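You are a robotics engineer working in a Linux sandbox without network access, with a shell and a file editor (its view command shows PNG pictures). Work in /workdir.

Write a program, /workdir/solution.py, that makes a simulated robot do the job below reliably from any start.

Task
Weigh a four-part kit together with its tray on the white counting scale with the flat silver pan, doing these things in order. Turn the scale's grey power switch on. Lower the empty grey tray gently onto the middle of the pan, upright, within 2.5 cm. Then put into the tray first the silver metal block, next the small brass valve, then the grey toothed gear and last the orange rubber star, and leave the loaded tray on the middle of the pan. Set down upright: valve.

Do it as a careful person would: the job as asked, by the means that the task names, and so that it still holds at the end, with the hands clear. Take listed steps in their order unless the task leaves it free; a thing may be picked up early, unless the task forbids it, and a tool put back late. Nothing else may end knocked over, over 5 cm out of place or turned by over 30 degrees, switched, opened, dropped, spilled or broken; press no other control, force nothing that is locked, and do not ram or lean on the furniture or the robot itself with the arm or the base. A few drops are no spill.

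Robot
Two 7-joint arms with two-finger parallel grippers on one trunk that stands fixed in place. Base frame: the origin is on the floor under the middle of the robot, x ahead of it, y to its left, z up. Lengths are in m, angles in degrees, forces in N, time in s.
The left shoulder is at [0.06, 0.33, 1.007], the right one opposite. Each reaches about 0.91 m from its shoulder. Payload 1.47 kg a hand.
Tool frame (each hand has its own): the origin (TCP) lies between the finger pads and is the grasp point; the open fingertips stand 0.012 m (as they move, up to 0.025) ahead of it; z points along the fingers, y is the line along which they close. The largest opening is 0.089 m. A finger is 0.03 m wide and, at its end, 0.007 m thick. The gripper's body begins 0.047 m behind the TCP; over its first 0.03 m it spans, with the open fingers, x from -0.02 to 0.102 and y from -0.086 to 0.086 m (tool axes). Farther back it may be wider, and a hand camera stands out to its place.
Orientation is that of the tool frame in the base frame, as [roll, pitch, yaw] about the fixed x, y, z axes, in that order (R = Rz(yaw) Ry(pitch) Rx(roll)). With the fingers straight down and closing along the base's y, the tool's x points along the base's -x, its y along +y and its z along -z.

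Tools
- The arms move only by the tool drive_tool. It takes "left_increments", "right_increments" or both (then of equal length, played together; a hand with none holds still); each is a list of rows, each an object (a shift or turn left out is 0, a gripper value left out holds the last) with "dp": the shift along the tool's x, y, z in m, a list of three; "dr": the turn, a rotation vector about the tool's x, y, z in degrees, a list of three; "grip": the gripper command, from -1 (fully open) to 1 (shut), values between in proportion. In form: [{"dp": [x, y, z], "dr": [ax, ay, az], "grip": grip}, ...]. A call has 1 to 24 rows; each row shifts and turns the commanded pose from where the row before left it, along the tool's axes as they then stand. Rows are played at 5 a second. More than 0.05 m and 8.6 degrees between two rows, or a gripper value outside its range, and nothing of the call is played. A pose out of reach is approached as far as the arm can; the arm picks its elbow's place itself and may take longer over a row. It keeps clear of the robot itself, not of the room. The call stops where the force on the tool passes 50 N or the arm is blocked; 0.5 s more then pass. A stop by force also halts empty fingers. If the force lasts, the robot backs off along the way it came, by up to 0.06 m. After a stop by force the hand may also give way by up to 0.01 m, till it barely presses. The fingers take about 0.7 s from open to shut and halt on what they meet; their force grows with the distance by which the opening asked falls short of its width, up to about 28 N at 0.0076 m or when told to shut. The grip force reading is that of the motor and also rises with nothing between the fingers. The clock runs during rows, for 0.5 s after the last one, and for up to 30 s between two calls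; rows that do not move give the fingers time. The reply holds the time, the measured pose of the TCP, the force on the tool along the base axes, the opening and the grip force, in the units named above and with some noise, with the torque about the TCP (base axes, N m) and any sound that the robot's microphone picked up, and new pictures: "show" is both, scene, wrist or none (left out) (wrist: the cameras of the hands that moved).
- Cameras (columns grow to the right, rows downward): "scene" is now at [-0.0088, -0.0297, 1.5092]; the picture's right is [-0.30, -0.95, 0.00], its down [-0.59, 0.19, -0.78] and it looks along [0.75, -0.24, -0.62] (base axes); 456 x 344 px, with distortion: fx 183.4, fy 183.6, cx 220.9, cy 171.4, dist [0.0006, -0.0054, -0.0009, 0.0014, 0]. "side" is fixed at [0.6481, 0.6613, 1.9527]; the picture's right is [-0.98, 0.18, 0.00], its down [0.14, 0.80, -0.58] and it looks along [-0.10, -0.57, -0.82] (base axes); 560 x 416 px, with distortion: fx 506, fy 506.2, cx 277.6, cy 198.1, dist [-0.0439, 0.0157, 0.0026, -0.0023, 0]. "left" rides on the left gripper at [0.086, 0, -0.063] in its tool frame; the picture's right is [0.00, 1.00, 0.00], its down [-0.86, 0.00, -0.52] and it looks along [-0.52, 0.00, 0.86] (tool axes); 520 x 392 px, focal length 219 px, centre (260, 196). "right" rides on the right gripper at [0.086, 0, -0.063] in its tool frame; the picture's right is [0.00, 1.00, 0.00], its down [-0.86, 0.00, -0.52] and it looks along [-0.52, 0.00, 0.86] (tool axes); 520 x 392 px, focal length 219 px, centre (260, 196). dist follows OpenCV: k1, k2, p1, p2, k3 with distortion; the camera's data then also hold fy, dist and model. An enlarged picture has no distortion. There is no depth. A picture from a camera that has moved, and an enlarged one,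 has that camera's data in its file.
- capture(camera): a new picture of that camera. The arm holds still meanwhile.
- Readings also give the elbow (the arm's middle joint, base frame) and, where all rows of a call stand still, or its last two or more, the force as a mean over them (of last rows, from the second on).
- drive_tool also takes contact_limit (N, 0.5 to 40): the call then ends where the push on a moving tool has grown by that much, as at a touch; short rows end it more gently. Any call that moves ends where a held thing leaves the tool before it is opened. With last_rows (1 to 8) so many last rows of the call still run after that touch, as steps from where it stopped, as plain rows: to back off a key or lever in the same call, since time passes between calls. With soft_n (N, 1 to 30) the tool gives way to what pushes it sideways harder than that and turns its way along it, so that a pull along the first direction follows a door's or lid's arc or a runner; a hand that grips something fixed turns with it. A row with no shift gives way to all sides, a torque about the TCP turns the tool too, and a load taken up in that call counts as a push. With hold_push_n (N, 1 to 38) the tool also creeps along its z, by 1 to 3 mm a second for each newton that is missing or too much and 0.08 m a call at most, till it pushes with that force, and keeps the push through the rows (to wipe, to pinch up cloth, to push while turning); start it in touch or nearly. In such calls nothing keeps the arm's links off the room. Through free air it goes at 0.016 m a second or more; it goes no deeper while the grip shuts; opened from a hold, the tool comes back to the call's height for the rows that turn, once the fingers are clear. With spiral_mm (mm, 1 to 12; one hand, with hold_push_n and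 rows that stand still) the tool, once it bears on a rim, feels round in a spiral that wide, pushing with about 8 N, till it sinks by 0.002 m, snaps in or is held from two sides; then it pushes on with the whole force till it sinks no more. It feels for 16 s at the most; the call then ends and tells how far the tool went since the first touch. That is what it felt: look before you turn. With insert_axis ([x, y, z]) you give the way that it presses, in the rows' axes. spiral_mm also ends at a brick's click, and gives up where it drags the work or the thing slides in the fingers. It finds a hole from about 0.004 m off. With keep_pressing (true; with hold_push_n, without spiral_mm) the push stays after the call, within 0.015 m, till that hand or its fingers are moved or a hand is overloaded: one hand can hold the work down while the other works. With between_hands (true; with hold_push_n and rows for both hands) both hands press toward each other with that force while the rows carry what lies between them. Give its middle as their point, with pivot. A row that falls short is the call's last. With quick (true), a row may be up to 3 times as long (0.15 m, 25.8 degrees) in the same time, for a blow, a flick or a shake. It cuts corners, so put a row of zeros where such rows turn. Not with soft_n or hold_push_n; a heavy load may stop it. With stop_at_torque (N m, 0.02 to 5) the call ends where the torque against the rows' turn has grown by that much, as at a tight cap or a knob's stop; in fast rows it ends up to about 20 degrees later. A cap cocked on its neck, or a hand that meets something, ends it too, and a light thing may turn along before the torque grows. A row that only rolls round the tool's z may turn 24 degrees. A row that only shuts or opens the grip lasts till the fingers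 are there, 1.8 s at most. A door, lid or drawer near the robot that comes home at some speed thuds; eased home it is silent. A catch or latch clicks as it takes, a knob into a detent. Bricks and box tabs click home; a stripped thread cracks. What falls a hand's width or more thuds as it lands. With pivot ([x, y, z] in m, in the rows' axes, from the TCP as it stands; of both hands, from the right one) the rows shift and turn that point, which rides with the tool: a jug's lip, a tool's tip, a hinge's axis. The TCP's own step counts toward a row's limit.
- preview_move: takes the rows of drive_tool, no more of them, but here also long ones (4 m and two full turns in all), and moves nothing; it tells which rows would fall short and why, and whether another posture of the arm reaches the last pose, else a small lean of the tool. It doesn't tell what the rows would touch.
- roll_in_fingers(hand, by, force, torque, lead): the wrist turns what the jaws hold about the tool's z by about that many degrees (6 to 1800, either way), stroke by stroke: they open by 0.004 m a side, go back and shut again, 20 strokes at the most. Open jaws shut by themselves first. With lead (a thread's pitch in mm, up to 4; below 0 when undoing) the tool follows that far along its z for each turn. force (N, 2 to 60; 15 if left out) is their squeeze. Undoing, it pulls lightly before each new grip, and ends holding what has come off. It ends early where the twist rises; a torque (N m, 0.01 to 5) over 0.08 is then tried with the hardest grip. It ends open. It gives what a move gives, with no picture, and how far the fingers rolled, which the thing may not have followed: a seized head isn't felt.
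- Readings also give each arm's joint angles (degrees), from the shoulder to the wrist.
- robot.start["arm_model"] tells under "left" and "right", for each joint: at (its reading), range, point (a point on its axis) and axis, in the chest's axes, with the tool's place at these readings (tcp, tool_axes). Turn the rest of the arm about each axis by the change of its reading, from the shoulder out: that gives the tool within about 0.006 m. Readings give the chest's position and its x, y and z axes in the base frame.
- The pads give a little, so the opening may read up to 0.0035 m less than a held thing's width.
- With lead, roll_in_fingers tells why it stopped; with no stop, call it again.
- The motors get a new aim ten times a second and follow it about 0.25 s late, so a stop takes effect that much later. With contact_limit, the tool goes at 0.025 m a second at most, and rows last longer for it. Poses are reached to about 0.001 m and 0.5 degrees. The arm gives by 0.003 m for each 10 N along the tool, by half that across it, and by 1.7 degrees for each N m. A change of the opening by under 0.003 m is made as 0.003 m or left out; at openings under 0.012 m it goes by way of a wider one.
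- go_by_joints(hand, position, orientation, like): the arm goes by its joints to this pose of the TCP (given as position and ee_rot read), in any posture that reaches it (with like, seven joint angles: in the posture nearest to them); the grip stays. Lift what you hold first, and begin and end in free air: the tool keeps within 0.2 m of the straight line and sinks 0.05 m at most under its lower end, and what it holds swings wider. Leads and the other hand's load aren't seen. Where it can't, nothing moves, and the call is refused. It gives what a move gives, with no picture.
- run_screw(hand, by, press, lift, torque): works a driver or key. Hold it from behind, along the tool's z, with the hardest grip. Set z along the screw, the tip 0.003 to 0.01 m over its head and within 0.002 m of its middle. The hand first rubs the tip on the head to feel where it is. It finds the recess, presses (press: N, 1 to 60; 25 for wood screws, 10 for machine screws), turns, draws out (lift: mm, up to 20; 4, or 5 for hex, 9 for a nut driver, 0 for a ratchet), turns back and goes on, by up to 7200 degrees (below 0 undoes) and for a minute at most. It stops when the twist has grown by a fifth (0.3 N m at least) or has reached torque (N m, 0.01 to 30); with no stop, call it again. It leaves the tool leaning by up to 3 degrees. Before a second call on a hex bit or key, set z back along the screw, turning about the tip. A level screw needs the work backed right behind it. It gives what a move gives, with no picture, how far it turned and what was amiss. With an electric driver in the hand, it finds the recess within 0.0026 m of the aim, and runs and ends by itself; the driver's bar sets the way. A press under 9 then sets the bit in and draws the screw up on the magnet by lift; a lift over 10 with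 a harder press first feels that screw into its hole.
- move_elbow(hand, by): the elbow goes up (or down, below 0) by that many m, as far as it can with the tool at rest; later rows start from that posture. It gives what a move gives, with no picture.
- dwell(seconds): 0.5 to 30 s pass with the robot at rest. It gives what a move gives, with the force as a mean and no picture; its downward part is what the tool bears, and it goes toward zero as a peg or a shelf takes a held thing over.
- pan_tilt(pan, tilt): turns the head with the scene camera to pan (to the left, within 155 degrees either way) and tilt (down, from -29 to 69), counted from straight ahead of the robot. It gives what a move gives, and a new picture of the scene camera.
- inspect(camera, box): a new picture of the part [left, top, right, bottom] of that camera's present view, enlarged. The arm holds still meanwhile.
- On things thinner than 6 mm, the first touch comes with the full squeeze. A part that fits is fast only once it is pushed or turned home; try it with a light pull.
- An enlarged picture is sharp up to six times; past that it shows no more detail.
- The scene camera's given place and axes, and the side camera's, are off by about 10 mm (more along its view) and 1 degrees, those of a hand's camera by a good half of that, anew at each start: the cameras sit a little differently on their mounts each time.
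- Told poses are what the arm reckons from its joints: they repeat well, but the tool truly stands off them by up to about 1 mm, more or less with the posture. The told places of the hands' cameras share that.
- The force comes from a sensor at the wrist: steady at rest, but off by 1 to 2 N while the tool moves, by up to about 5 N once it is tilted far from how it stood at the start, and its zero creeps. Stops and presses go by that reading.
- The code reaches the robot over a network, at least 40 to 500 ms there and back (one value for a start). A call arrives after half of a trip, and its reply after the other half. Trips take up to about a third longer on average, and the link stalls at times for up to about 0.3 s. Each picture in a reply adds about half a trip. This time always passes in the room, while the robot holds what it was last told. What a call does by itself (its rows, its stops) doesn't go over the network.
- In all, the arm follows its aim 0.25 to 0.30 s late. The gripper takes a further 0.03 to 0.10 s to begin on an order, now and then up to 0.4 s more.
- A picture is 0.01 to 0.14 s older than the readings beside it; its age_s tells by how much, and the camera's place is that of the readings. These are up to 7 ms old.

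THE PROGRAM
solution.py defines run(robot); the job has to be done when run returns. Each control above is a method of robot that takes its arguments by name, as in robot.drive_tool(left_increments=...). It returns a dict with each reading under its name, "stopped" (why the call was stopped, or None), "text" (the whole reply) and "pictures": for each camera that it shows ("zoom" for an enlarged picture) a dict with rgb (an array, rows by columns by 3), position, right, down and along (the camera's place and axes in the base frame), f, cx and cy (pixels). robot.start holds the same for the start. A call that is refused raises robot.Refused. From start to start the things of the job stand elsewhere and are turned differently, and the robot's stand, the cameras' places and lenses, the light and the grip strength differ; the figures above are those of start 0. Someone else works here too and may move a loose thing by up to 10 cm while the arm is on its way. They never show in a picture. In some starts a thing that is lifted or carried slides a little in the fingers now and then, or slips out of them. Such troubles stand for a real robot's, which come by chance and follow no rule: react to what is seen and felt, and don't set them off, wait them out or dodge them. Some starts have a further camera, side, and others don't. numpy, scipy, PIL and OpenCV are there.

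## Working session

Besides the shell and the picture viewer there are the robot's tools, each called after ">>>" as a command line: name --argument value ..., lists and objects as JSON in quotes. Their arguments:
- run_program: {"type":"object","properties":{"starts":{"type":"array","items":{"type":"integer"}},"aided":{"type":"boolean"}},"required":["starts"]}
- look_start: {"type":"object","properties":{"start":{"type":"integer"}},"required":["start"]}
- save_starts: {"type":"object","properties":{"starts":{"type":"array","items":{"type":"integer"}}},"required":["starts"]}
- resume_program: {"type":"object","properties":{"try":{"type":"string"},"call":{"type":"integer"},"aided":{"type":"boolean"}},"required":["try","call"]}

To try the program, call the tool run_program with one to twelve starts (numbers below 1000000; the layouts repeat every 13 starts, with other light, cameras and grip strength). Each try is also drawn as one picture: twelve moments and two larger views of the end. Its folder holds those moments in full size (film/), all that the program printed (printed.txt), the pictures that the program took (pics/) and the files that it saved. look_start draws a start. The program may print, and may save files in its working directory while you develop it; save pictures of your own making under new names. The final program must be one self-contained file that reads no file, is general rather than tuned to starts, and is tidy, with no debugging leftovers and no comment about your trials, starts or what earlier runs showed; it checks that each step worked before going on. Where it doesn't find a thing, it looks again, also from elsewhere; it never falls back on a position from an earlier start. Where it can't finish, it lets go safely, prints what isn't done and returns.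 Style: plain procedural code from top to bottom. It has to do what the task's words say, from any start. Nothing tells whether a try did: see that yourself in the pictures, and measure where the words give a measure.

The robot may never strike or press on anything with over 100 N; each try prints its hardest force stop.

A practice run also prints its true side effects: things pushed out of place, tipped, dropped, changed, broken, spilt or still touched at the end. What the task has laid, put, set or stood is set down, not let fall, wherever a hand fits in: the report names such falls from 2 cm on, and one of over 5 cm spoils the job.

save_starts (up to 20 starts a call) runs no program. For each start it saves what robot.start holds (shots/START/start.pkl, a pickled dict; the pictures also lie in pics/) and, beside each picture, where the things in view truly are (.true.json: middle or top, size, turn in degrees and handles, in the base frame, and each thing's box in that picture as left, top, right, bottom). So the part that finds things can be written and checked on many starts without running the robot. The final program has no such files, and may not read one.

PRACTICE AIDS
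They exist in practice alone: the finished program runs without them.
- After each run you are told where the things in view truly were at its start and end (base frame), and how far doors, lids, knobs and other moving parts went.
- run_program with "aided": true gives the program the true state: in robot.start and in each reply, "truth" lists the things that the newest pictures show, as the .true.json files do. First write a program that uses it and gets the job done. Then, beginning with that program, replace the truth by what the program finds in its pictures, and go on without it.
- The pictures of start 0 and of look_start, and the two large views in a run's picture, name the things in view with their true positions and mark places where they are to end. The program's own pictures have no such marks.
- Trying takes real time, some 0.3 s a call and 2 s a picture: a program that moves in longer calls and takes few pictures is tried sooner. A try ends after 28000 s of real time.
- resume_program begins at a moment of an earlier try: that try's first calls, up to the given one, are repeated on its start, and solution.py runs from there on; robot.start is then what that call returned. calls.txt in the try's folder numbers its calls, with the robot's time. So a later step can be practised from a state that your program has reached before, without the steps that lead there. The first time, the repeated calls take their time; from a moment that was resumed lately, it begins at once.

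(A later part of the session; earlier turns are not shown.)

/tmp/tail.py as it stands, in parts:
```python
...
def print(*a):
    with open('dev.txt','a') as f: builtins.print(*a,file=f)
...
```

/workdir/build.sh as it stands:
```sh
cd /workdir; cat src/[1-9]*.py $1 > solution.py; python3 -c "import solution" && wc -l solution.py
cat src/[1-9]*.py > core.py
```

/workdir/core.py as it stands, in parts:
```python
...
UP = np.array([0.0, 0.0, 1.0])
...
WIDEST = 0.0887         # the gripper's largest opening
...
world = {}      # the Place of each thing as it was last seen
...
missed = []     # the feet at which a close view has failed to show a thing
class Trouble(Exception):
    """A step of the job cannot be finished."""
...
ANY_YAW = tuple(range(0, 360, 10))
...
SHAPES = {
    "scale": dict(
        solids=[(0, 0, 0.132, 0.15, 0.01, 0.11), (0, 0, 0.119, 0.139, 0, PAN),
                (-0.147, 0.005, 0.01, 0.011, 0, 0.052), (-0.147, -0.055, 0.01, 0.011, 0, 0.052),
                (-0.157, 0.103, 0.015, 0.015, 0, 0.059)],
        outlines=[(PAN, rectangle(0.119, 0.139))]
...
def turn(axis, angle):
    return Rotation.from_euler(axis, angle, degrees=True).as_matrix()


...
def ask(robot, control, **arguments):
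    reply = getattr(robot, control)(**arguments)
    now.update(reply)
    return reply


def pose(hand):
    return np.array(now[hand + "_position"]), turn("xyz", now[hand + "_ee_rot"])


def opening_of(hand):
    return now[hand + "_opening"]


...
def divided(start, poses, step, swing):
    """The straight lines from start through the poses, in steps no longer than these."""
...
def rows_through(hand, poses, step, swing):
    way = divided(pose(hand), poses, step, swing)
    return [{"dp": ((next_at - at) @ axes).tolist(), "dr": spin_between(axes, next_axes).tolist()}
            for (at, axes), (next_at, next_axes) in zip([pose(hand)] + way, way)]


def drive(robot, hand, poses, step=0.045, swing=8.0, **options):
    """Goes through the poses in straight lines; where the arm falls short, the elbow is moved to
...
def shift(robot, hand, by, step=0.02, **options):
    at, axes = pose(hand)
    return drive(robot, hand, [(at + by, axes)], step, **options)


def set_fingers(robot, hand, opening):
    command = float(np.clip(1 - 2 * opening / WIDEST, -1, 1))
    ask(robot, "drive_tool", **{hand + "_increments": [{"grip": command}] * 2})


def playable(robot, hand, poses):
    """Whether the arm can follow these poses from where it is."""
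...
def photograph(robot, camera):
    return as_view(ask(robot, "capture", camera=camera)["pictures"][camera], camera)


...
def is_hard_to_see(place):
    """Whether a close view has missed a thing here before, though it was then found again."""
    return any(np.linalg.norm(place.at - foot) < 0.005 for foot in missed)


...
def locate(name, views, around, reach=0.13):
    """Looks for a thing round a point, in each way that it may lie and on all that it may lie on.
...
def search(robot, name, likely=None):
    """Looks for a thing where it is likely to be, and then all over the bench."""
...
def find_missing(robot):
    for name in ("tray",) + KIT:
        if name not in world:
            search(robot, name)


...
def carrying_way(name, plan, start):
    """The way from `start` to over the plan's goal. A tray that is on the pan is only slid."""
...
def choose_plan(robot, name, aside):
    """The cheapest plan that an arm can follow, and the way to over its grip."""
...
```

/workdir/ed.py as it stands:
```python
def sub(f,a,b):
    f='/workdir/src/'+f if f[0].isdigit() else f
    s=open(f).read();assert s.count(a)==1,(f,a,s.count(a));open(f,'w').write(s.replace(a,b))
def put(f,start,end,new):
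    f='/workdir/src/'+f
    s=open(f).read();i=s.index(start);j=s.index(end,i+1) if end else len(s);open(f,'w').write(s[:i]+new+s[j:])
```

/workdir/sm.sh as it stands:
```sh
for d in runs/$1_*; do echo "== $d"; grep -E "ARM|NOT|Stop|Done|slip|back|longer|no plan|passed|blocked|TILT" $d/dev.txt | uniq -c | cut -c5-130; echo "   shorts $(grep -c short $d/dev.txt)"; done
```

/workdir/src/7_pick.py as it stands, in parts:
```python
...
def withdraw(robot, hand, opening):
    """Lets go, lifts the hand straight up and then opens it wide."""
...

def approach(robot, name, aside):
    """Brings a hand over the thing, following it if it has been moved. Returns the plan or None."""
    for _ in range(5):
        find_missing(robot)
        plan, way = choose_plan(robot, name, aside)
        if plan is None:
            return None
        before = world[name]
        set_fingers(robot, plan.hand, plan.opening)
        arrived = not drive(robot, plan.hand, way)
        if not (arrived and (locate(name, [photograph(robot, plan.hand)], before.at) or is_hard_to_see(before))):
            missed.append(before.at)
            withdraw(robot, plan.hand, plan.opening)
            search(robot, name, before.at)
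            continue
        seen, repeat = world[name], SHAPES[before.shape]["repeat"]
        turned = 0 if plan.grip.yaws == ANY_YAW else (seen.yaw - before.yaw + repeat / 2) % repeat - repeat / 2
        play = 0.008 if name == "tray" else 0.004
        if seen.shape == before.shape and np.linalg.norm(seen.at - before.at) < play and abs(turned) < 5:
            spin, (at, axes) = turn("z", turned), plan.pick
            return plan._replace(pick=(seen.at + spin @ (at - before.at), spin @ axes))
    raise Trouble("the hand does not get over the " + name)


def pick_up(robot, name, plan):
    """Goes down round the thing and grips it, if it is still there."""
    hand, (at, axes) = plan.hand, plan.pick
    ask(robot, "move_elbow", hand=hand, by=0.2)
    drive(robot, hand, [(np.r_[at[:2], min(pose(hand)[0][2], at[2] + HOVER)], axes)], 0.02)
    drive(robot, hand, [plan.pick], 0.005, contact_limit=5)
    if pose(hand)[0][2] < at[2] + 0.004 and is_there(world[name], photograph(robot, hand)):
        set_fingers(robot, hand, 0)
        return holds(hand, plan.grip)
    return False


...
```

View /workdir/runs/019_start34/film.png

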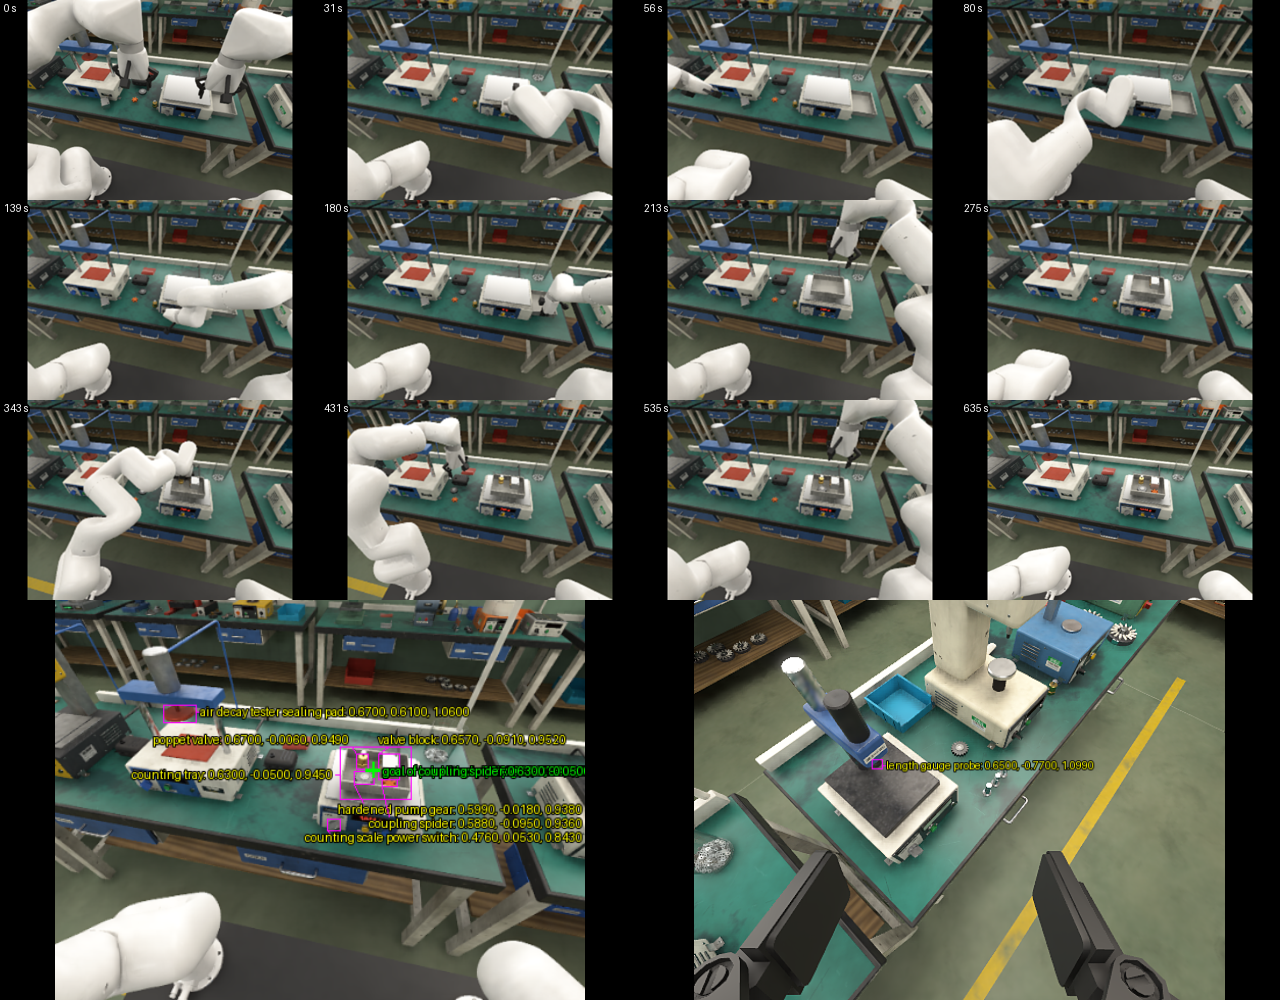

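```bash
cd /workdir; sed -n 1,200p runs/019_start38/dev.txt | cut -c1-150 | head -60; awk '$1>195 && $1<300' runs/019_start38/joints.txt | cut -c1-150
```

```text
   near 81.1 scale 1.59 4mm
   near 81.1 tester 1.49 3mm
   see 81.1 tray 10 1.32  -1,-0,0/0 7s
   see 81.1 silencer 10 1.51  [0.151 0.321 0.   ] 0 40s
   see 81.1 block 10 1.55  0,-1,0/-0 69s
   see 81.1 valve 10 1.54  0,-1,0/-0 5s
   see 81.1 gear 10 1.75  1,-0,0/2 12s
   see 81.1 star 10 1.74  1,-1,0/0 8s
survey ['scale -1,-1,0/-0', 'tester -1,-2,0/0']
   stop 141.0 r  the torque grew by the amount ['heard: click'] [0.5014, 0.0471, 0.847] [-0.2, 1.1, -0.3] 0.0119
161.6 tray right cost 2.4 open 0.028 lean 8 twist -87 -16 [0.    0.    0.126] 1.3s
   see 167.6 tray 1 2.06  -2,1,0/-0 1s
   near 175.1 tray 0.58 1mm
   grip True 0.004 24.1 put z 0.9614
   stop 190.9 r  the force on the tool changed  [0.6776, -0.1489, 0.9664] [0.3, 0.4, -0.1] 0.004
   stop 192.3 r  the force on the tool changed  [0.6781, -0.1487, 0.9664] [-0.2, 0.4, 0.2] 0.004
   see 211.5 tray 3 2.11  -0,-1,0/-1 1s
219.1 block left cost 8.9 open 0.089 lean 40 twist -60 32 [ 0.036 -0.033  0.13 ] 11.8s
   see 225.3 block 1 1.81  1,0,0/-0 0s
   near 232.5 block 0.91 0mm
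   grip True 0.07 26.1 put z 0.9627
   ARM 242.3 drive_tool l [ 176  -67  -89   70 -104   80   63] [0.7025, -0.068, 1.0373]
   ARM 244.3 drive_tool l [ 176  -66  -90   70 -102   79   63] [0.703, -0.068, 1.0365]
   ARM 246.3 drive_tool l [ 175  -67  -88   70 -104   80   63] [0.7027, -0.0678, 1.0373]
   ARM 248.2 drive_tool l [ 175  -67  -88   70 -104   80   63] [0.7027, -0.0678, 1.0373]
the block goes back: its way or its goal has changed
   ARM 249.4 drive_tool l [ 175  -67  -88   70 -104   80   63] [0.7031, -0.0665, 1.0431]
   stop 259.8 l  the force on the tool changed  [0.5509, 0.1836, 0.8363] [-0.5, 0.2, -2.8] 0.07
   stop 261.1 l  the force on the tool changed  [0.5507, 0.1835, 0.8363] [0.1, -0.1, -2.4] 0.07
   see 290.6 block 3 1.54  0,-0,0/-0 6s
   see 320.3 tray 3 2.12  -1,-2,0/-1 1s
328.2 block left cost 8.9 open 0.089 lean 40 twist -60 32 [ 0.036 -0.034  0.13 ] 11.5s
   see 334.4 block 1 1.95  0,-0,0/0 0s
   near 341.2 block 0.84 0mm
   grip True 0.07 25.9 put z 0.9627
   near 351.4 tray 0.60 1mm
   stop 358.0 l  the force on the tool changed  [0.7129, -0.0861, 0.9627] [-0.6, -0.5, -1.7] 0.07
   see 388.6 tray 3 2.10  -1,-2,0/-1 1s
   see 388.6 block 3 2.05  -0,-2,0/-0 1s
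397.7 valve left cost 4.7 open 0.056 lean 32 twist -2 27 [0.04  0.046 0.13 ] 10.0s
   see 404.2 valve 1 1.70  -1,-1,0/-0 0s
   near 410.6 valve 1.24 2mm
   grip True 0.0314 25.9 put z 0.9748
   near 418.8 tray 0.72 2mm
   stop 425.3 l  the force on the tool changed  [0.7139, -0.0053, 0.9748] [-0.2, -0.3, 1.0] 0.0314
   see 454.5 tray 3 2.10  -1,-2,0/-1 1s
   see 454.5 block 3 2.15  -0,-2,0/-0 1s
   see 454.5 valve 3 1.68  1,-1,0/-0 0s
463.6 gear left cost 4.7 open 0.083 lean 32 twist -1 30 [-0.028  0.031  0.13 ] 11.3s
   see 469.1 gear 1 2.22  -0,-1,0/2 0s
   near 475.5 gear 0.91 0mm
   grip True 0.0581 25.6 put z 0.9583
   near 486.6 tray 1.04 2mm
   stop 493.3 l  the force on the tool changed  [0.6502, -0.0206, 0.9584] [-0.7, -0.3, -1.0] 0.0581
   see 521.9 tray 3 2.09  -1,-2,1/-1 1s
   see 521.9 block 3 2.05  0,-1,1/-0 1s
   see 521.9 valve 3 1.68  1,-1,1/-0 0s
   see 521.9 gear 3 2.27  0,-1,1/3 0s
531.0 star left cost 12.5 open 0.065 lean 24 twist -46 41 [-0.04  -0.045  0.13 ] 13.3s
   see 539.3 star 1 2.26  0,-0,0/0 0s
195.4 r d [ 0.678 -0.149  1.011] [-180   -8    0] [16 28  2 75 -3 70 18] [ 0.24 -0.28  1.24] 0.0139 0.0 [-0.4, 0.4, 0.0]
196.6 r d [ 0.678 -0.149  1.02 ] [-180   -8    0] [16 28  2 73 -3 71 18] [ 0.24 -0.28  1.24] 0.0139 0.1 [-0.5, 0.3, -0.1]
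198.2 r d [ 0.678 -0.149  1.02 ] [-180   -8    0] [16 28  2 73 -3 71 18] [ 0.24 -0.28  1.24] 0.0888 0.1 [-0.4, 0.4, 0.0]
199.1 r m [ 0.678 -0.149  1.02 ] [-180   -8    0] [16 28  2 73 -3 71 18] [ 0.24 -0.28  1.24] 0.0888 0.0 [-0.5, 0.2, 0.0]
200.2 r d [ 0.678 -0.149  1.02 ] [-180   -8    0] [16 28  2 73 -3 71 18] [ 0.24 -0.28  1.24] 0.0888 0.1 [-0.5, 0.2, 0.0]
202.6 r d [ 0.626 -0.075  1.128] [180 -20  24] [18 14  8 80 -2 67  2] [ 0.17 -0.29  1.28] 0.0888 0.1 [-0.6, 0.4, 0.3]
203.7 r m [ 0.626 -0.075  1.128] [180 -20  24] [18 14  8 80 -2 67  2] [ 0.17 -0.29  1.28] 0.0888 0.2 [-0.5, 0.4, 0.3]
206.1 r d [ 0.53  -0.021  1.112] [180 -40   4] [ 24  -7  15 115 -31  42  53] [ 0.07 -0.31  1.3 ] 0.0888 0.0 [-0.4, 0.2, 0.3]
207.2 r m [ 0.53  -0.021  1.112] [180 -40   4] [ 24  -7  15 115 -31  42  52] [ 0.07 -0.31  1.3 ] 0.0888 0.1 [-0.5, 0.2, 0.2]
210.4 r d [ 0.602 -0.183  1.112] [180 -40  44] [ 34  -8 -23 115  28  41 -51] [ 0.08 -0.34  1.3 ] 0.0888 0.1 [-0.6, 0.6, 0.0]
211.5 r m [ 0.602 -0.183  1.112] [180 -40  44] [ 34  -8 -23 115  28  41 -51] [ 0.08 -0.34  1.3 ] 0.0888 0.0 [-0.6, 0.6, 0.0]
218.2 r d [ 0.356 -0.681  1.352] [-180  -55  -50] [-29 -32 -13 108 -16  49  11] [-0.04 -0.29  1.28] 0.0888 0.0 [-0.4, 0.3, 0.2]
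219.1 r m [ 0.357 -0.681  1.352] [-180  -55  -50] [-29 -32 -13 108 -16  49  11] [-0.04 -0.29  1.28] 0.0888 0.0 [-0.4, 0.3, 0.0]
220.2 l d [0.354 0.681 1.351] [180 -55  50] [-27 -33 -14 109 -18  49  12] [-0.05  0.29  1.28] 0.0888 0.1 [-0.6, -0.5, -0.5]
225.3 l d [0.549 0.181 0.908] [-180  -40  -78] [ 112  -23 -103  129   28   35  -94] [0.15 0.43 1.27] 0.0888 0.1 [0.0, 0.1, 0.1]
227.1 l m [0.549 0.182 0.908] [-180  -40  -78] [ 128  -12 -121  127   44   41 -105] [0.15 0.37 1.29] 0.0888 0.1 [-0.2, -0.4, 0.2]
228.3 l d [0.55  0.184 0.908] [-180  -40  -77] [ 130  -12 -123  127   45   42 -105] [0.15 0.37 1.29] 0.0888 0.0 [0.0, 0.0, -0.1]
232.5 l d [0.55  0.183 0.832] [-180  -40  -77] [ 135  -25 -127  130   41   29 -109] [0.2  0.41 1.26] 0.0888 0.1 [-0.3, -0.3, -0.2]
234.1 l d [0.55  0.183 0.832] [180 -40 -77] [ 135  -25 -127  129   40   29 -108] [0.2  0.41 1.26] 0.07 26.1 [-0.1, -0.1, 0.0]
235.7 l d [0.55  0.184 0.843] [180 -40 -77] [ 134  -23 -126  129   40   31 -107] [0.19 0.4  1.26] 0.07 26.2 [-0.1, -0.1, -4.2]
240.8 l d [ 0.672 -0.018  1.033] [-180  -40  -20] [ 175  -26 -138   94  -46   32   41] [0.23 0.31 1.25] 0.07 25.9 [-0.2, -0.4, -4.6]
242.3 l d [ 0.702 -0.068  1.037] [-180  -40   -5] [ 176  -67  -89   70 -104   80   63] [0.33 0.3  1.12] 0.07 25.8 [-0.6, -0.8, -3.8]
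243.3 l m [ 0.703 -0.068  1.036] [180 -40  -5] [ 175  -66  -90   70 -102   79   63] [0.33 0.3  1.13] 0.07 25.9 [-0.4, -0.7, -4.5]
244.3 l d [ 0.703 -0.068  1.036] [180 -40  -5] [ 176  -66  -90   70 -102   79   63] [0.33 0.3  1.13] 0.07 25.7 [-0.4, -0.6, -4.5]
245.2 l m [ 0.703 -0.068  1.036] [180 -40  -5] [ 176  -67  -88   70 -104   80   63] [0.33 0.3  1.12] 0.07 25.4 [-0.5, -0.8, -4.6]
246.3 l d [ 0.703 -0.068  1.037] [-180  -40   -5] [ 175  -67  -88   70 -104   80   63] [0.33 0.3  1.12] 0.07 25.9 [-0.4, -0.8, -4.5]
247.2 l m [ 0.703 -0.068  1.037] [-180  -40   -5] [ 175  -67  -88   70 -104   80   63] [0.33 0.3  1.12] 0.07 26.0 [-0.3, -0.8, -4.4]
248.2 l d [ 0.703 -0.068  1.037] [-180  -40   -5] [ 175  -67  -88   70 -104   80   63] [0.33 0.3  1.12] 0.07 26.2 [-0.1, -0.9, -4.2]
249.4 l d [ 0.703 -0.066  1.043] [179 -40  -5] [ 175  -67  -88   70 -104   80   63] [0.33 0.3  1.12] 0.07 25.5 [-0.4, -0.5, -4.3]
254.0 l d [0.551 0.182 0.908] [-180  -40  -77] [108 -98 -80 124 -73  66 -28] [0.2  0.59 0.98] 0.07 26.1 [0.0, -0.1, -3.8]
257.7 l d [0.55  0.184 0.847] [-180  -40  -77] [106 -96 -89 126 -76  59 -30] [0.19 0.6  0.97] 0.07 26.0 [-0.4, -0.3, -3.9]
259.8 l d [0.551 0.184 0.836] [180 -40 -77] [106 -97 -90 125 -76  58 -31] [0.19 0.6  0.97] 0.07 25.4 [-0.5, 0.2, -2.8]
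261.1 l d [0.551 0.184 0.836] [180 -40 -77] [106 -97 -91 125 -76  58 -31] [0.19 0.59 0.97] 0.07 25.6 [0.1, -0.1, -2.4]
262.3 l d [0.551 0.184 0.836] [180 -40 -77] [106 -97 -91 125 -76  58 -31] [0.19 0.59 0.97] 0.0809 0.1 [-0.1, -0.2, 0.2]
264.1 l d [0.551 0.184 0.882] [180 -40 -77] [107 -94 -85 125 -72  61 -30] [0.19 0.6  0.99] 0.0809 0.0 [0.0, -0.2, 0.1]
266.0 l d [0.55  0.184 1.02 ] [180 -40 -77] [111 -86 -68 117 -59  71 -26] [0.21 0.58 1.05] 0.0809 0.0 [0.0, 0.0, -0.1]
267.2 l d [0.55  0.184 1.02 ] [180 -40 -77] [111 -86 -68 117 -59  71 -26] [0.21 0.58 1.05] 0.0888 0.0 [-0.1, -0.2, -0.1]
268.9 l m [0.55  0.184 1.019] [180 -40 -77] [ 96 -37 -80 122  -1  46 -65] [0.13 0.49 1.25] 0.0888 0.0 [0.0, 0.1, -0.1]
269.9 l d [0.55  0.184 1.02 ] [180 -40 -77] [ 96 -37 -80 122  -1  46 -65] [0.13 0.49 1.25] 0.0888 0.0 [-0.2, -0.2, 0.2]
273.1 l d [0.494 0.201 1.001] [-180  -20  -17] [ 48 -21 -29 136 -16  43  12] [0.04 0.39 1.3 ] 0.0888 0.0 [-0.2, -0.3, 0.3]
274.6 l m [0.494 0.2   1.001] [-180  -20  -17] [ 22 -18  -5 137  -3  42   2] [0.02 0.35 1.3 ] 0.0888 0.0 [0.3, 0.0, -0.1]
279.4 l d [0.498 0.205 1.027] [180   0 103] [  9  -5   7 112   0  72 119] [0.09 0.32 1.3 ] 0.0888 0.0 [-0.2, 0.4, 0.5]
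280.5 l m [0.498 0.205 1.027] [180   0 103] [  9  -5   7 112   0  72 119] [0.09 0.32 1.3 ] 0.0888 0.2 [-0.1, 0.3, 0.3]
285.7 l d [0.496 0.199 1.027] [180   0 -39] [ 14  -5   3 112   1  72 -23] [0.09 0.32 1.3 ] 0.0888 0.0 [0.1, 0.1, 0.4]
289.5 l d [0.494 0.195 1.027] [-180    0 -137] [  17   -5    0  112    0   72 -120] [0.09 0.32 1.3 ] 0.0888 0.1 [-0.3, -0.2, 0.4]
290.6 l m [0.494 0.195 1.027] [-180    0 -137] [  17   -5    0  112    0   72 -120] [0.09 0.32 1.3 ] 0.0888 0.0 [0.0, -0.1, 0.4]
297.7 r d [ 0.357 -0.681  1.351] [-180  -55  -50] [-29 -32 -13 108 -16  49  11] [-0.04 -0.29  1.28] 0.0888 0.0 [-0.6, 0.5, 0.0]
```

```bash
cd /workdir; cat js.py; cat > js2.py <<'E'
import sys,re,glob,numpy as np
for d in sorted(glob.glob('runs/%s*'%sys.argv[1])):
    prev={}
    print('==',d)
    for l in open(d+'/joints.txt'):
        t,h,k=l.split()[:3];A=[np.array(x.replace(',',' ').split(),float) for x in re.findall(r'\[([^\]]*)\]',l)]
        j=A[2]
        if h in prev and abs(j[0])>95 and abs(prev[h][2][0])<=95: print('  ',t,h,k,prev[h][0],prev[h][2],'->',A[0],A[1],j)
        prev[h]=A
E
python js2.py 019; python js2.py 017
```

```text
import sys,re,numpy as np
for d in sys.argv[1:]:
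    R=[]
    for l in open(d+'/joints.txt'):
        g=re.findall(r'\[([^\]]*)\]',l);R.append([float(l.split()[0]),l.split()[1]=='l']+[float(x) for x in g[2].split()]+[float(g[3].split()[2])])
    R=np.array(R)
    for h in(1,0):
        r=R[R[:,1]==h];print(d,'rl'[h],'min',r[:,2:9].min(0).astype(int),'max',r[:,2:9].max(0).astype(int),'elbow',r[:,9].min())
== runs/019_start29
   25.3 r d [ 0.227 -0.713  1.082] [-65. -33.  -6. 138.  13.  48. -32.] -> [ 0.232 -0.588  1.084] [ 180.  -10. -145.] [-98. -41.  33. 127.  12.  87.  74.]
== runs/019_start32
== runs/019_start34
== runs/019_start35
== runs/019_start36
== runs/019_start38
   225.3 l d [0.354 0.681 1.351] [-27. -33. -14. 109. -18.  49.  12.] -> [0.549 0.181 0.908] [-180.  -40.  -78.] [ 112.  -23. -103.  129.   28.   35.  -94.]
== runs/017_start1
   41.8 r d [ 0.419 -0.094  0.998] [ 64. -28. -20. 147. -58.  43.  82.] -> [0.562 0.036 1.043] [180. -30. 101.] [154. -49. -97.  85. -26.  67. -51.]
   52.3 r m [ 0.355 -0.68   1.352] [  88.   36. -155.  107.   33.   54.  -22.] -> [ 0.355 -0.68   1.352] [180. -55. -50.] [  98.   34. -161.  108.   24.   51.  -16.]
   179.8 l d [0.523 0.052 1.02 ] [ -86.   13.  129.  136. -102.   45.  118.] -> [0.362 0.648 1.337] [180. -56.  47.] [-126.   66.  151.  109.  -83.   95.   46.]
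== runs/017_start2
== runs/017_start3
   35.0 r d [ 0.218 -0.597  1.084] [-61. -33.   7. 128.  -6.  84.  89.] -> [ 0.222 -0.396  1.002] [-179.  -40.  -25.] [ 110. -117.   10.  168.  -44.  148.   95.]
== runs/017_start4
   43.8 r d [ 0.338 -0.108  0.996] [ 43. -43.   9. 160. -37.  42.  74.] -> [0.481 0.02  1.042] [180. -30. 100.] [135. -32. -90. 107.  -8.  57. -57.]
   54.8 r m [ 0.355 -0.68   1.351] [  85.   37. -154.  108.   36.   54.  -24.] -> [ 0.355 -0.68   1.351] [-180.  -55.  -50.] [  96.   35. -160.  108.   27.   51.  -18.]
   68.5 r d [ 0.528 -0.009  1.116] [-45. -24.  74. 110.   9.  44.  24.] -> [0.574 0.167 1.052] [-180.  -30.   20.] [-96. -39. 125.  75.  25.  52.  13.]
   554.8 l d [0.479 0.575 0.903] [ 17.  -8. -48. 149.   1.   5. -12.] -> [0.48  0.575 0.828] [-180.  -32.   22.] [ 109.  -11. -139.  150.   12.  -10.  -22.]
== runs/017_start6
   37.8 r d [ 0.23  -0.593  1.083] [-66. -33.  12. 128.  -4.  84.  89.] -> [ 0.231 -0.394  1.003] [-179.  -40.  -27.] [ 110. -117.    6.  168.  -47.  147.   95.]
== runs/017_start7
   69.7 l m [0.208 0.313 1.026] [  82. -116.    9.  169.  -34.  113.   60.] -> [0.208 0.312 1.026] [180. -40.  -1.] [ 108. -110.   10.  166.  -38.  128.   80.]
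   86.6 l d [0.478 0.048 1.042] [ 86. -10. -44. 117. -24.  57.  51.] -> [0.41  0.062 1.053] [-180.  -10. -102.] [111. -31. -63. 115. -20.  74. -47.]
   181.1 l m [0.367 0.066 1.02 ] [-81.  46. 135. 142. -49.  60.  48.] -> [0.368 0.065 1.02 ] [180. -24. -30.] [-121.   32.  165.  145.  -19.   45.   26.]
   284.1 l d [ 0.277 -0.146  1.02 ] [  3.  14.  79. 106. -39.  71. -87.] -> [0.323 0.345 1.215] [-178.  -23.  -45.] [-109.   70.  155.  117.  -32.  104.   -2.]
```

```bash
cd /workdir; cat ed.py; python - <<'E'
from ed import *
put('7_pick.py','def approach(','def pick_up(','''def approach(robot, name, aside):
    """Brings a hand over the thing, following it if it has been moved. Returns the plan or None."""
    for attempt in range(6):
        find_missing(robot)
        plan, way = choose_plan(robot, name, aside)
        if plan is None:
            return None
        hand, before = plan.hand, world[name]
        set_fingers(robot, hand, plan.opening)
        ready = not drive(robot, hand, way)
        ask(robot, "move_elbow", hand=hand, by=0.2)
        if ready and attempt < 2:
            ready = playable(robot, hand, [plan.pick] + carrying_way(name, plan, plan.pick) + [plan.put])
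        if ready and not (locate(name, [photograph(robot, hand)], before.at) or is_hard_to_see(before)):
            missed.append(before.at)
            ready = False
        if not ready:
            withdraw(robot, hand, plan.opening)
            search(robot, name, before.at)
            continue
        seen, repeat = world[name], SHAPES[before.shape]["repeat"]
        turned = 0 if plan.grip.yaws == ANY_YAW else (seen.yaw - before.yaw + repeat / 2) % repeat - repeat / 2
        play = 0.008 if name == "tray" else 0.004
        if seen.shape == before.shape and np.linalg.norm(seen.at - before.at) < play and abs(turned) < 5:
            spin, (at, axes) = turn("z", turned), plan.pick
            return plan._replace(pick=(seen.at + spin @ (at - before.at), spin @ axes))
    raise Trouble("the hand does not get over the " + name)


''')
sub('7_pick.py','''    ask(robot, "move_elbow", hand=hand, by=0.2)
    drive(robot, hand, [(np.r_''','''    drive(robot, hand, [(np.r_''')
E
sed -n 20,60p src/7_pick.py; grep -h -B3 -A3 "left the tool" runs/01[3579]*/dev.txt runs/009*/dev.txt | grep -E "stop.*left the tool" | cut -c1-130
```

```text
def sub(f,a,b):
    f='/workdir/src/'+f if f[0].isdigit() else f
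    s=open(f).read();assert s.count(a)==1,(f,a,s.count(a));open(f,'w').write(s.replace(a,b))
def put(f,start,end,new):
    f='/workdir/src/'+f
    s=open(f).read();i=s.index(start);j=s.index(end,i+1) if end else len(s);open(f,'w').write(s[:i]+new+s[j:])


def approach(robot, name, aside):
    """Brings a hand over the thing, following it if it has been moved. Returns the plan or None."""
    for attempt in range(6):
        find_missing(robot)
        plan, way = choose_plan(robot, name, aside)
        if plan is None:
            return None
        hand, before = plan.hand, world[name]
        set_fingers(robot, hand, plan.opening)
        ready = not drive(robot, hand, way)
        ask(robot, "move_elbow", hand=hand, by=0.2)
        if ready and attempt < 2:
            ready = playable(robot, hand, [plan.pick] + carrying_way(name, plan, plan.pick) + [plan.put])
        if ready and not (locate(name, [photograph(robot, hand)], before.at) or is_hard_to_see(before)):
            missed.append(before.at)
            ready = False
        if not ready:
            withdraw(robot, hand, plan.opening)
            search(robot, name, before.at)
            continue
        seen, repeat = world[name], SHAPES[before.shape]["repeat"]
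        turned = 0 if plan.grip.yaws == ANY_YAW else (seen.yaw - before.yaw + repeat / 2) % repeat - repeat / 2
        play = 0.008 if name == "tray" else 0.004
        if seen.shape == before.shape and np.linalg.norm(seen.at - before.at) < play and abs(turned) < 5:
            spin, (at, axes) = turn("z", turned), plan.pick
            return plan._replace(pick=(seen.at + spin @ (at - before.at), spin @ axes))
    raise Trouble("the hand does not get over the " + name)


def pick_up(robot, name, plan):
    """Goes down round the thing and grips it, if it is still there."""
    hand, (at, axes) = plan.hand, plan.pick
    drive(robot, hand, [(np.r_[at[:2], min(pose(hand)[0][2], at[2] + HOVER)], axes)], 0.02)
    drive(robot, hand, [plan.pick], 0.005, contact_limit=5)
    if pose(hand)[0][2] < at[2] + 0.004 and is_there(world[name], photograph(robot, hand)):
        set_fingers(robot, hand, 0)
        return holds(hand, plan.grip)
    return False

   stop 270.0 l  the held thing left the tool; ['heard: thud'] [0.7277, 0.1333, 1.0286] [0.6, -0.2, -0.5] 0.0
   stop 410.2 r  the held thing left the tool; ['heard: thud'] [0.7831, -0.0184, 0.9682] [0.7, 0.0, -0.5] 0.0
   stop 205.0 r  the held thing left the tool;  [0.5233, 0.149, 0.927] [-0.1, -0.3, 0.1] 0.0
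   stop 470.9 l  the held thing left the tool;  [0.7151, 0.2091, 0.9134] [-0.6, 0.5, 0.8] 0.0
   stop 332.1 l  the held thing left the tool;  [0.7505, 0.2158, 0.9405] [0.9, -0.2, 0.0] 0.0
   stop 556.2 l  the held thing left the tool;  [0.5993, 0.3746, 0.9647] [0.6, 0.4, 0.1] 0.0053
   stop 385.0 r  the held thing left the tool; ['heard: thud'] [0.6454, -0.1731, 1.0217] [-0.5, -0.6, -0.5] 0.0
   stop 451.5 l  the held thing left the tool; ['heard: thud'] [0.6402, 0.2359, 1.0217] [0.3, -0.1, -0.3] 0.0
   stop 447.9 l  the held thing left the tool;  [0.6621, 0.2817, 0.9597] [-0.1, -0.2, -0.2] 0.0
   stop 218.1 right stopped in row 4 (right hand): the held thing left the tool; the commanded pose is now the measured  [] [0.529
   stop 286.7 left stopped in row 17 (left hand): the held thing left the tool; the commanded pose is now the measured  ['heard: t
```

```bash
cd /workdir; python - <<'E'
from ed import *
sub('7_pick.py','''            ready = playable(robot, hand, [plan.pick] + carrying_way(name, plan, plan.pick) + [plan.put])
''','''            onward = carrying_way(name, plan, plan.pick)
            ready = onward and playable(robot, hand, [plan.pick] + onward + [plan.put])
''')
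E
cat > dev_drop.py <<'E'


# ---- dev only: let things go on the way, to practise finding them as they land
DROPS=DROPLIST
_carry=carry
def carry(robot,name,plan):
    global RNG
    if 'RNG' not in globals(): RNG=np.random.default_rng(int(abs(robot.start['pictures']['scene']['position'][0])*1e6))
    if name not in DROPS or plan.put is plan.pick: return _carry(robot,name,plan)
    DROPS.remove(name);hand=plan.hand
    shift(robot,hand,0.01*UP,0.005)
    way=divided(pose(hand),carrying_way(name,plan,pose(hand)),.025,6.)
    k=int(RNG.uniform(.25,.97)*len(way));k=max(k,4)
    if drive(robot,hand,way[:k-3],.03,7.): return False
    rows=rows_through(hand,way[k-3:k+1],.03,7.)
    rows[0]['dr']=list(np.array(rows[0]['dr'])+(0,RNG.uniform(-2,2),0))
    rows[1]['grip']=float(np.clip(1-2*(plan.grip.width+.005)/WIDEST,-1,1))
    ask(robot,'drive_tool',**{hand+'_increments':rows})
    set_fingers(robot,hand,0)
    print('DROPPED',name,k,len(way),pose(hand)[0],opening_of(hand))
    return False
E
cat > mkdrop.sh <<'E'
cd /workdir; (cat dev_log.py; echo "DROPLIST=$1"; cat dev_drop.py) > /tmp/tail.py; sh build.sh /tmp/tail.py
E
sh mkdrop.sh "['block','valve','gear','star']"; sed -i 's/|TILT"/|TILT|DROP|fallen|block [uo]"/' sm.sh
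```

```text
1319 solution.py
```

>>> run_program --starts '[26,31,37,33]' --aided true

```text
start 26: the program ran to its end; ended at 722 s after 303 calls; force stops 0; side effects: poppet tipped; poppet was dropped, not set down; poppet valve was let fall 17 cm into its place; picture: runs/020_start26/film.png
truly, at the start (base frame, m): counting scale power switch middle [0.526, 0.003, 0.843], turned to 0.0 degrees (shut 0.0, open 90.0); counting tray middle [0.533, -0.415, 0.82], turned -90.0 degrees; scale pan top [0.68, -0.1, 0.926], turned -90.0 degrees; valve block middle [0.722, 0.265, 0.822], turned 153.0 degrees; counting tray top [0.533, -0.415, 0.804], turned -90.0 degrees; poppet valve middle [0.749, 0.143, 0.82], turned -168.0 degrees; hardened pump gear middle [0.621, 0.274, 0.809], turned 180.0 degrees; coupling spider middle [0.517, 0.237, 0.807], turned 91.0 degrees; counting scale sample button middle [0.529, -0.155, 0.84], slid to -0.0 (shut 0.0, open 0.004); counting scale tare button middle [0.529, -0.095, 0.84], slid to -0.0 (shut 0.0, open 0.004); scale pan middle [0.68, -0.1, 0.921], slid to -0.0 (shut 0.0, open 0.005)
truly, at the end (base frame, m): counting scale power switch middle [0.526, 0.004, 0.843], turned to 90.0 degrees (shut 0.0, open 90.0); counting tray middle [0.68, -0.101, 0.946], turned 0.0 degrees; scale pan top [0.68, -0.1, 0.926], turned -90.0 degrees; valve block middle [0.707, -0.13, 0.952], turned 75.0 degrees; counting tray top [0.68, -0.101, 0.93], turned 0.0 degrees; poppet valve middle [0.809, 0.094, 0.816], turned 21.0 degrees; hardened pump gear middle [0.621, 0.274, 0.809], turned 180.0 degrees; coupling spider middle [0.517, 0.237, 0.807], turned 91.0 degrees
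truly, parts that move: counting scale power switch turns from 0 (shut) to 90 (open) degrees: 0 at the start, 0 to 90 on the way, 90 at the end; counting scale sample button slides from 0 (shut) to 4 (open) mm: -0 at the start, -0 to -0 on the way, -0 at the end; counting scale tare button slides from 0 (shut) to 4 (open) mm: -0 at the start, -0 to -0 on the way, -0 at the end; scale pan slides from 0 (shut) to 5 (open) mm: -0 at the start, -0 to 0.3 on the way, 0.3 at the end; air decay tester sealing pad slides from 0 (shut) to 80 (open) mm: 0 at the start, 0 to 0 on the way, 0 at the end; length gauge power switch turns from 0 (shut) to 90 (open) degrees: 0 at the start, 0 to 0 on the way, 0 at the end; poppet stem slides from 0 (shut) to 8 (open) mm: -0 at the start, -0 to -0 on the way, -0 at the end; coils drawer slides from 0 (shut) to 359 (open) mm: 0 at the start, 0 to 0 on the way, 0 at the end

start 31: the program ran to its end; ended at 770 s after 292 calls; force stops 0; side effects: poppet tipped; plain block tipped; picture: runs/020_start31/film.png
truly, at the start (base frame, m): counting scale power switch middle [0.526, 0.053, 0.843], turned to 0.0 degrees (shut 0.0, open 90.0); counting tray middle [0.742, -0.388, 0.82], turned -90.0 degrees; scale pan top [0.68, -0.05, 0.926], turned -90.0 degrees; valve block middle [0.524, 0.148, 0.822], turned -127.0 degrees; counting tray top [0.742, -0.388, 0.804], turned -90.0 degrees; poppet valve middle [0.61, 0.165, 0.82], turned -53.0 degrees; hardened pump gear middle [0.465, 0.355, 0.809], turned -14.0 degrees; coupling spider middle [0.719, 0.21, 0.807], turned -109.0 degrees; counting scale sample button middle [0.529, -0.105, 0.84], slid to -0.0 (shut 0.0, open 0.004); counting scale tare button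 middle [0.529, -0.045, 0.84], slid to -0.0 (shut 0.0, open 0.004); poppet stem middle [0.61, 0.165, 0.854], slid to -0.0 (shut 0.0, open 0.008); scale pan middle [0.68, -0.05, 0.921], slid to -0.0 (shut 0.0, open 0.005)
truly, at the end (base frame, m): counting scale power switch middle [0.526, 0.054, 0.843], turned to 90.0 degrees (shut 0.0, open 90.0); counting tray middle [0.681, -0.049, 0.946], turned 0.0 degrees; scale pan top [0.68, -0.05, 0.926], turned -90.0 degrees; valve block middle [0.708, -0.087, 0.955], turned 0.0 degrees; counting tray top [0.681, -0.049, 0.93], turned 0.0 degrees; poppet valve middle [0.63, 0.189, 0.816], turned -28.0 degrees; hardened pump gear middle [0.465, 0.355, 0.809], turned -14.0 degrees; coupling spider middle [0.719, 0.21, 0.807], turned -109.0 degrees; length gauge probe middle [0.7, -0.77, 1.099], slid to 0.0 (shut 0.0, open 0.08)
truly, parts that move: counting scale power switch turns from 0 (shut) to 90 (open) degrees: 0 at the start, 0 to 90 on the way, 90 at the end; counting scale sample button slides from 0 (shut) to 4 (open) mm: -0 at the start, -0 to -0 on the way, -0 at the end; counting scale tare button slides from 0 (shut) to 4 (open) mm: -0 at the start, -0 to -0 on the way, -0 at the end; poppet stem slides from 0 (shut) to 8 (open) mm: -0 at the start, -0 to -0 on the way, -0 at the end; scale pan slides from 0 (shut) to 5 (open) mm: -0 at the start, -0 to 0.3 on the way, 0.3 at the end; length gauge power switch turns from 0 (shut) to 90 (open) degrees: 0 at the start, 0 to 0 on the way, 0 at the end; length gauge probe slides from 0 (shut) to 80 (open) mm: 0 at the start, 0 to 0 on the way, 0 at the end; coils drawer slides from 0 (shut) to 359 (open) mm: 0 at the start, 0 to 0 on the way, 0 at the end

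start 37: the program ran to its end; ended at 772 s after 402 calls; force stops 0; side effects: hard gear tipped; hard gear was dropped, not set down; poppet was dropped, not set down; plain block was dropped, not set down; hardened pump gear was let fall 18 cm into its place; picture: runs/020_start37/film.png
truly, at the start (base frame, m): counting scale power switch middle [0.444, -0.37, 0.843], turned to 0.0 degrees (shut 0.0, open 90.0); counting tray middle [0.381, -0.791, 0.82], turned -135.0 degrees; scale pan top [0.481, -0.552, 0.926], turned -135.0 degrees; valve block middle [0.682, -0.144, 0.822], turned -115.0 degrees; counting tray top [0.381, -0.791, 0.804], turned -135.0 degrees; poppet valve middle [0.503, -0.313, 0.82], turned 58.0 degrees; hardened pump gear middle [0.784, -0.019, 0.809], turned 135.0 degrees; coupling spider middle [0.626, -0.352, 0.807], turned 96.0 degrees; scale pan middle [0.481, -0.552, 0.921], slid to -0.0 (shut 0.0, open 0.005); counting scale tare button middle [0.377, -0.441, 0.84], slid to -0.0 (shut 0.0, open 0.004); counting scale sample button middle [0.335, -0.484, 0.84], slid to -0.0 (shut 0.0, open 0.004); poppet stem middle [0.503, -0.313, 0.854], slid to -0.0 (shut 0.0, open 0.008)
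truly, at the end (base frame, m): counting scale power switch middle [0.445, -0.369, 0.843], turned to 90.0 degrees (shut 0.0, open 90.0); counting tray middle [0.48, -0.551, 0.946], turned -45.0 degrees; scale pan top [0.481, -0.552, 0.926], turned -135.0 degrees; valve block middle [0.472, -0.6, 0.952], turned 135.0 degrees; counting tray top [0.48, -0.551, 0.93], turned -45.0 degrees; poppet valve middle [0.544, -0.548, 0.95], turned -47.0 degrees; hardened pump gear middle [0.627, -0.321, 0.818], turned 120.0 degrees; coupling spider middle [0.63, -0.355, 0.807], turned 92.0 degrees; poppet stem middle [0.544, -0.548, 0.984], slid to -0.0 (shut 0.0, open 0.008)
truly, parts that move: counting scale power switch turns from 0 (shut) to 90 (open) degrees: 0 at the start, 0 to 90 on the way, 90 at the end; scale pan slides from 0 (shut) to 5 (open) mm: -0 at the start, -0 to 0.4 on the way, 0.4 at the end; counting scale tare button slides from 0 (shut) to 4 (open) mm: -0 at the start, -0 to -0 on the way, -0 at the end; counting scale sample button slides from 0 (shut) to 4 (open) mm: -0 at the start, -0 to -0 on the way, -0 at the end; poppet stem slides from 0 (shut) to 8 (open) mm: -0 at the start, -0 to -0 on the way, -0 at the end; length gauge power switch turns from 0 (shut) to 90 (open) degrees: 0 at the start, 0 to 0 on the way, 0 at the end; length gauge probe slides from 0 (shut) to 80 (open) mm: 0 at the start, 0 to 0 on the way, 0 at the end; coils drawer slides from 0 (shut) to 359 (open) mm: 0 at the start, 0 to 0 on the way, 0 at the end

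start 33: the program ran to its end; ended at 544 s after 233 calls; force stops 0; side effects: poppet tipped; poppet valve was let fall 2 cm into its place; picture: runs/020_start33/film.png
truly, at the start (base frame, m): counting scale power switch middle [0.326, -0.147, 0.843], turned to 0.0 degrees (shut 0.0, open 90.0); counting tray middle [0.381, -0.561, 0.82], turned -90.0 degrees; scale pan top [0.48, -0.25, 0.926], turned -90.0 degrees; valve block middle [0.55, 0.173, 0.822], turned -140.0 degrees; counting tray top [0.381, -0.561, 0.804], turned -90.0 degrees; poppet valve middle [0.31, -0.21, 0.82], turned 45.0 degrees; hardened pump gear middle [0.376, -0.057, 0.809], turned -48.0 degrees; coupling spider middle [0.371, 0.14, 0.807], turned -131.0 degrees; scale pan middle [0.48, -0.25, 0.921], slid to -0.0 (shut 0.0, open 0.005); poppet stem middle [0.31, -0.21, 0.854], slid to -0.0 (shut 0.0, open 0.008); counting scale sample button middle [0.329, -0.305, 0.84], slid to -0.0 (shut 0.0, open 0.004); counting scale tare button middle [0.329, -0.245, 0.84], slid to -0.0 (shut 0.0, open 0.004); silencer middle [0.61, 0.011, 0.827], turned 90.0 degrees
truly, at the end (base frame, m): counting scale power switch middle [0.326, -0.147, 0.843], turned to 0.0 degrees (shut 0.0, open 90.0); counting tray middle [0.381, -0.561, 0.82], turned -90.0 degrees; scale pan top [0.48, -0.25, 0.926], turned -90.0 degrees; valve block middle [0.55, 0.173, 0.822], turned -140.0 degrees; counting tray top [0.381, -0.561, 0.804], turned -90.0 degrees; poppet valve middle [0.313, -0.184, 0.827], turned 41.0 degrees; hardened pump gear middle [0.376, -0.057, 0.809], turned -48.0 degrees; coupling spider middle [0.371, 0.14, 0.807], turned -131.0 degrees; silencer middle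 [0.61, 0.011, 0.827], turned 90.0 degrees; shop rag middle [0.774, 0.076, 0.805], its own corners [[0.823, 0.022, 0.801], [0.825, 0.028, 0.802], [0.826, 0.032, 0.803], [0.813, 0.028, 0.806]], 28% lying open; air decay tester sealing pad middle [0.52, 0.41, 1.06], slid to 0.0 (shut 0.0, open 0.08); scale pan middle [0.48, -0.25, 0.921], slid to -0.0 (shut 0.0, open 0.005); length gauge probe middle [0.5, -0.97, 1.099], slid to 0.0 (shut 0.0, open 0.08); coils drawer middle [0.433, -0.05, 0.659], slid to 0.0 (shut 0.0, open 0.359)
truly, parts that move: counting scale power switch turns from 0 (shut) to 90 (open) degrees: 0 at the start, 0 to 0 on the way, 0 at the end; scale pan slides from 0 (shut) to 5 (open) mm: -0 at the start, -0 to -0 on the way, -0 at the end; poppet stem slides from 0 (shut) to 8 (open) mm: -0 at the start, -0 to -0 on the way, -0 at the end; counting scale sample button slides from 0 (shut) to 4 (open) mm: -0 at the start, -0 to -0 on the way, -0 at the end; counting scale tare button slides from 0 (shut) to 4 (open) mm: -0 at the start, -0 to -0 on the way, -0 at the end; air decay tester sealing pad slides from 0 (shut) to 80 (open) mm: 0 at the start, 0 to 0 on the way, 0 at the end; air decay tester test button slides from 0 (shut) to 4 (open) mm: -0 at the start, -0 to -0 on the way, -0 at the end; air decay tester power switch turns from 0 (shut) to 90 (open) degrees: 0 at the start, 0 to 0 on the way, 0 at the end
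```

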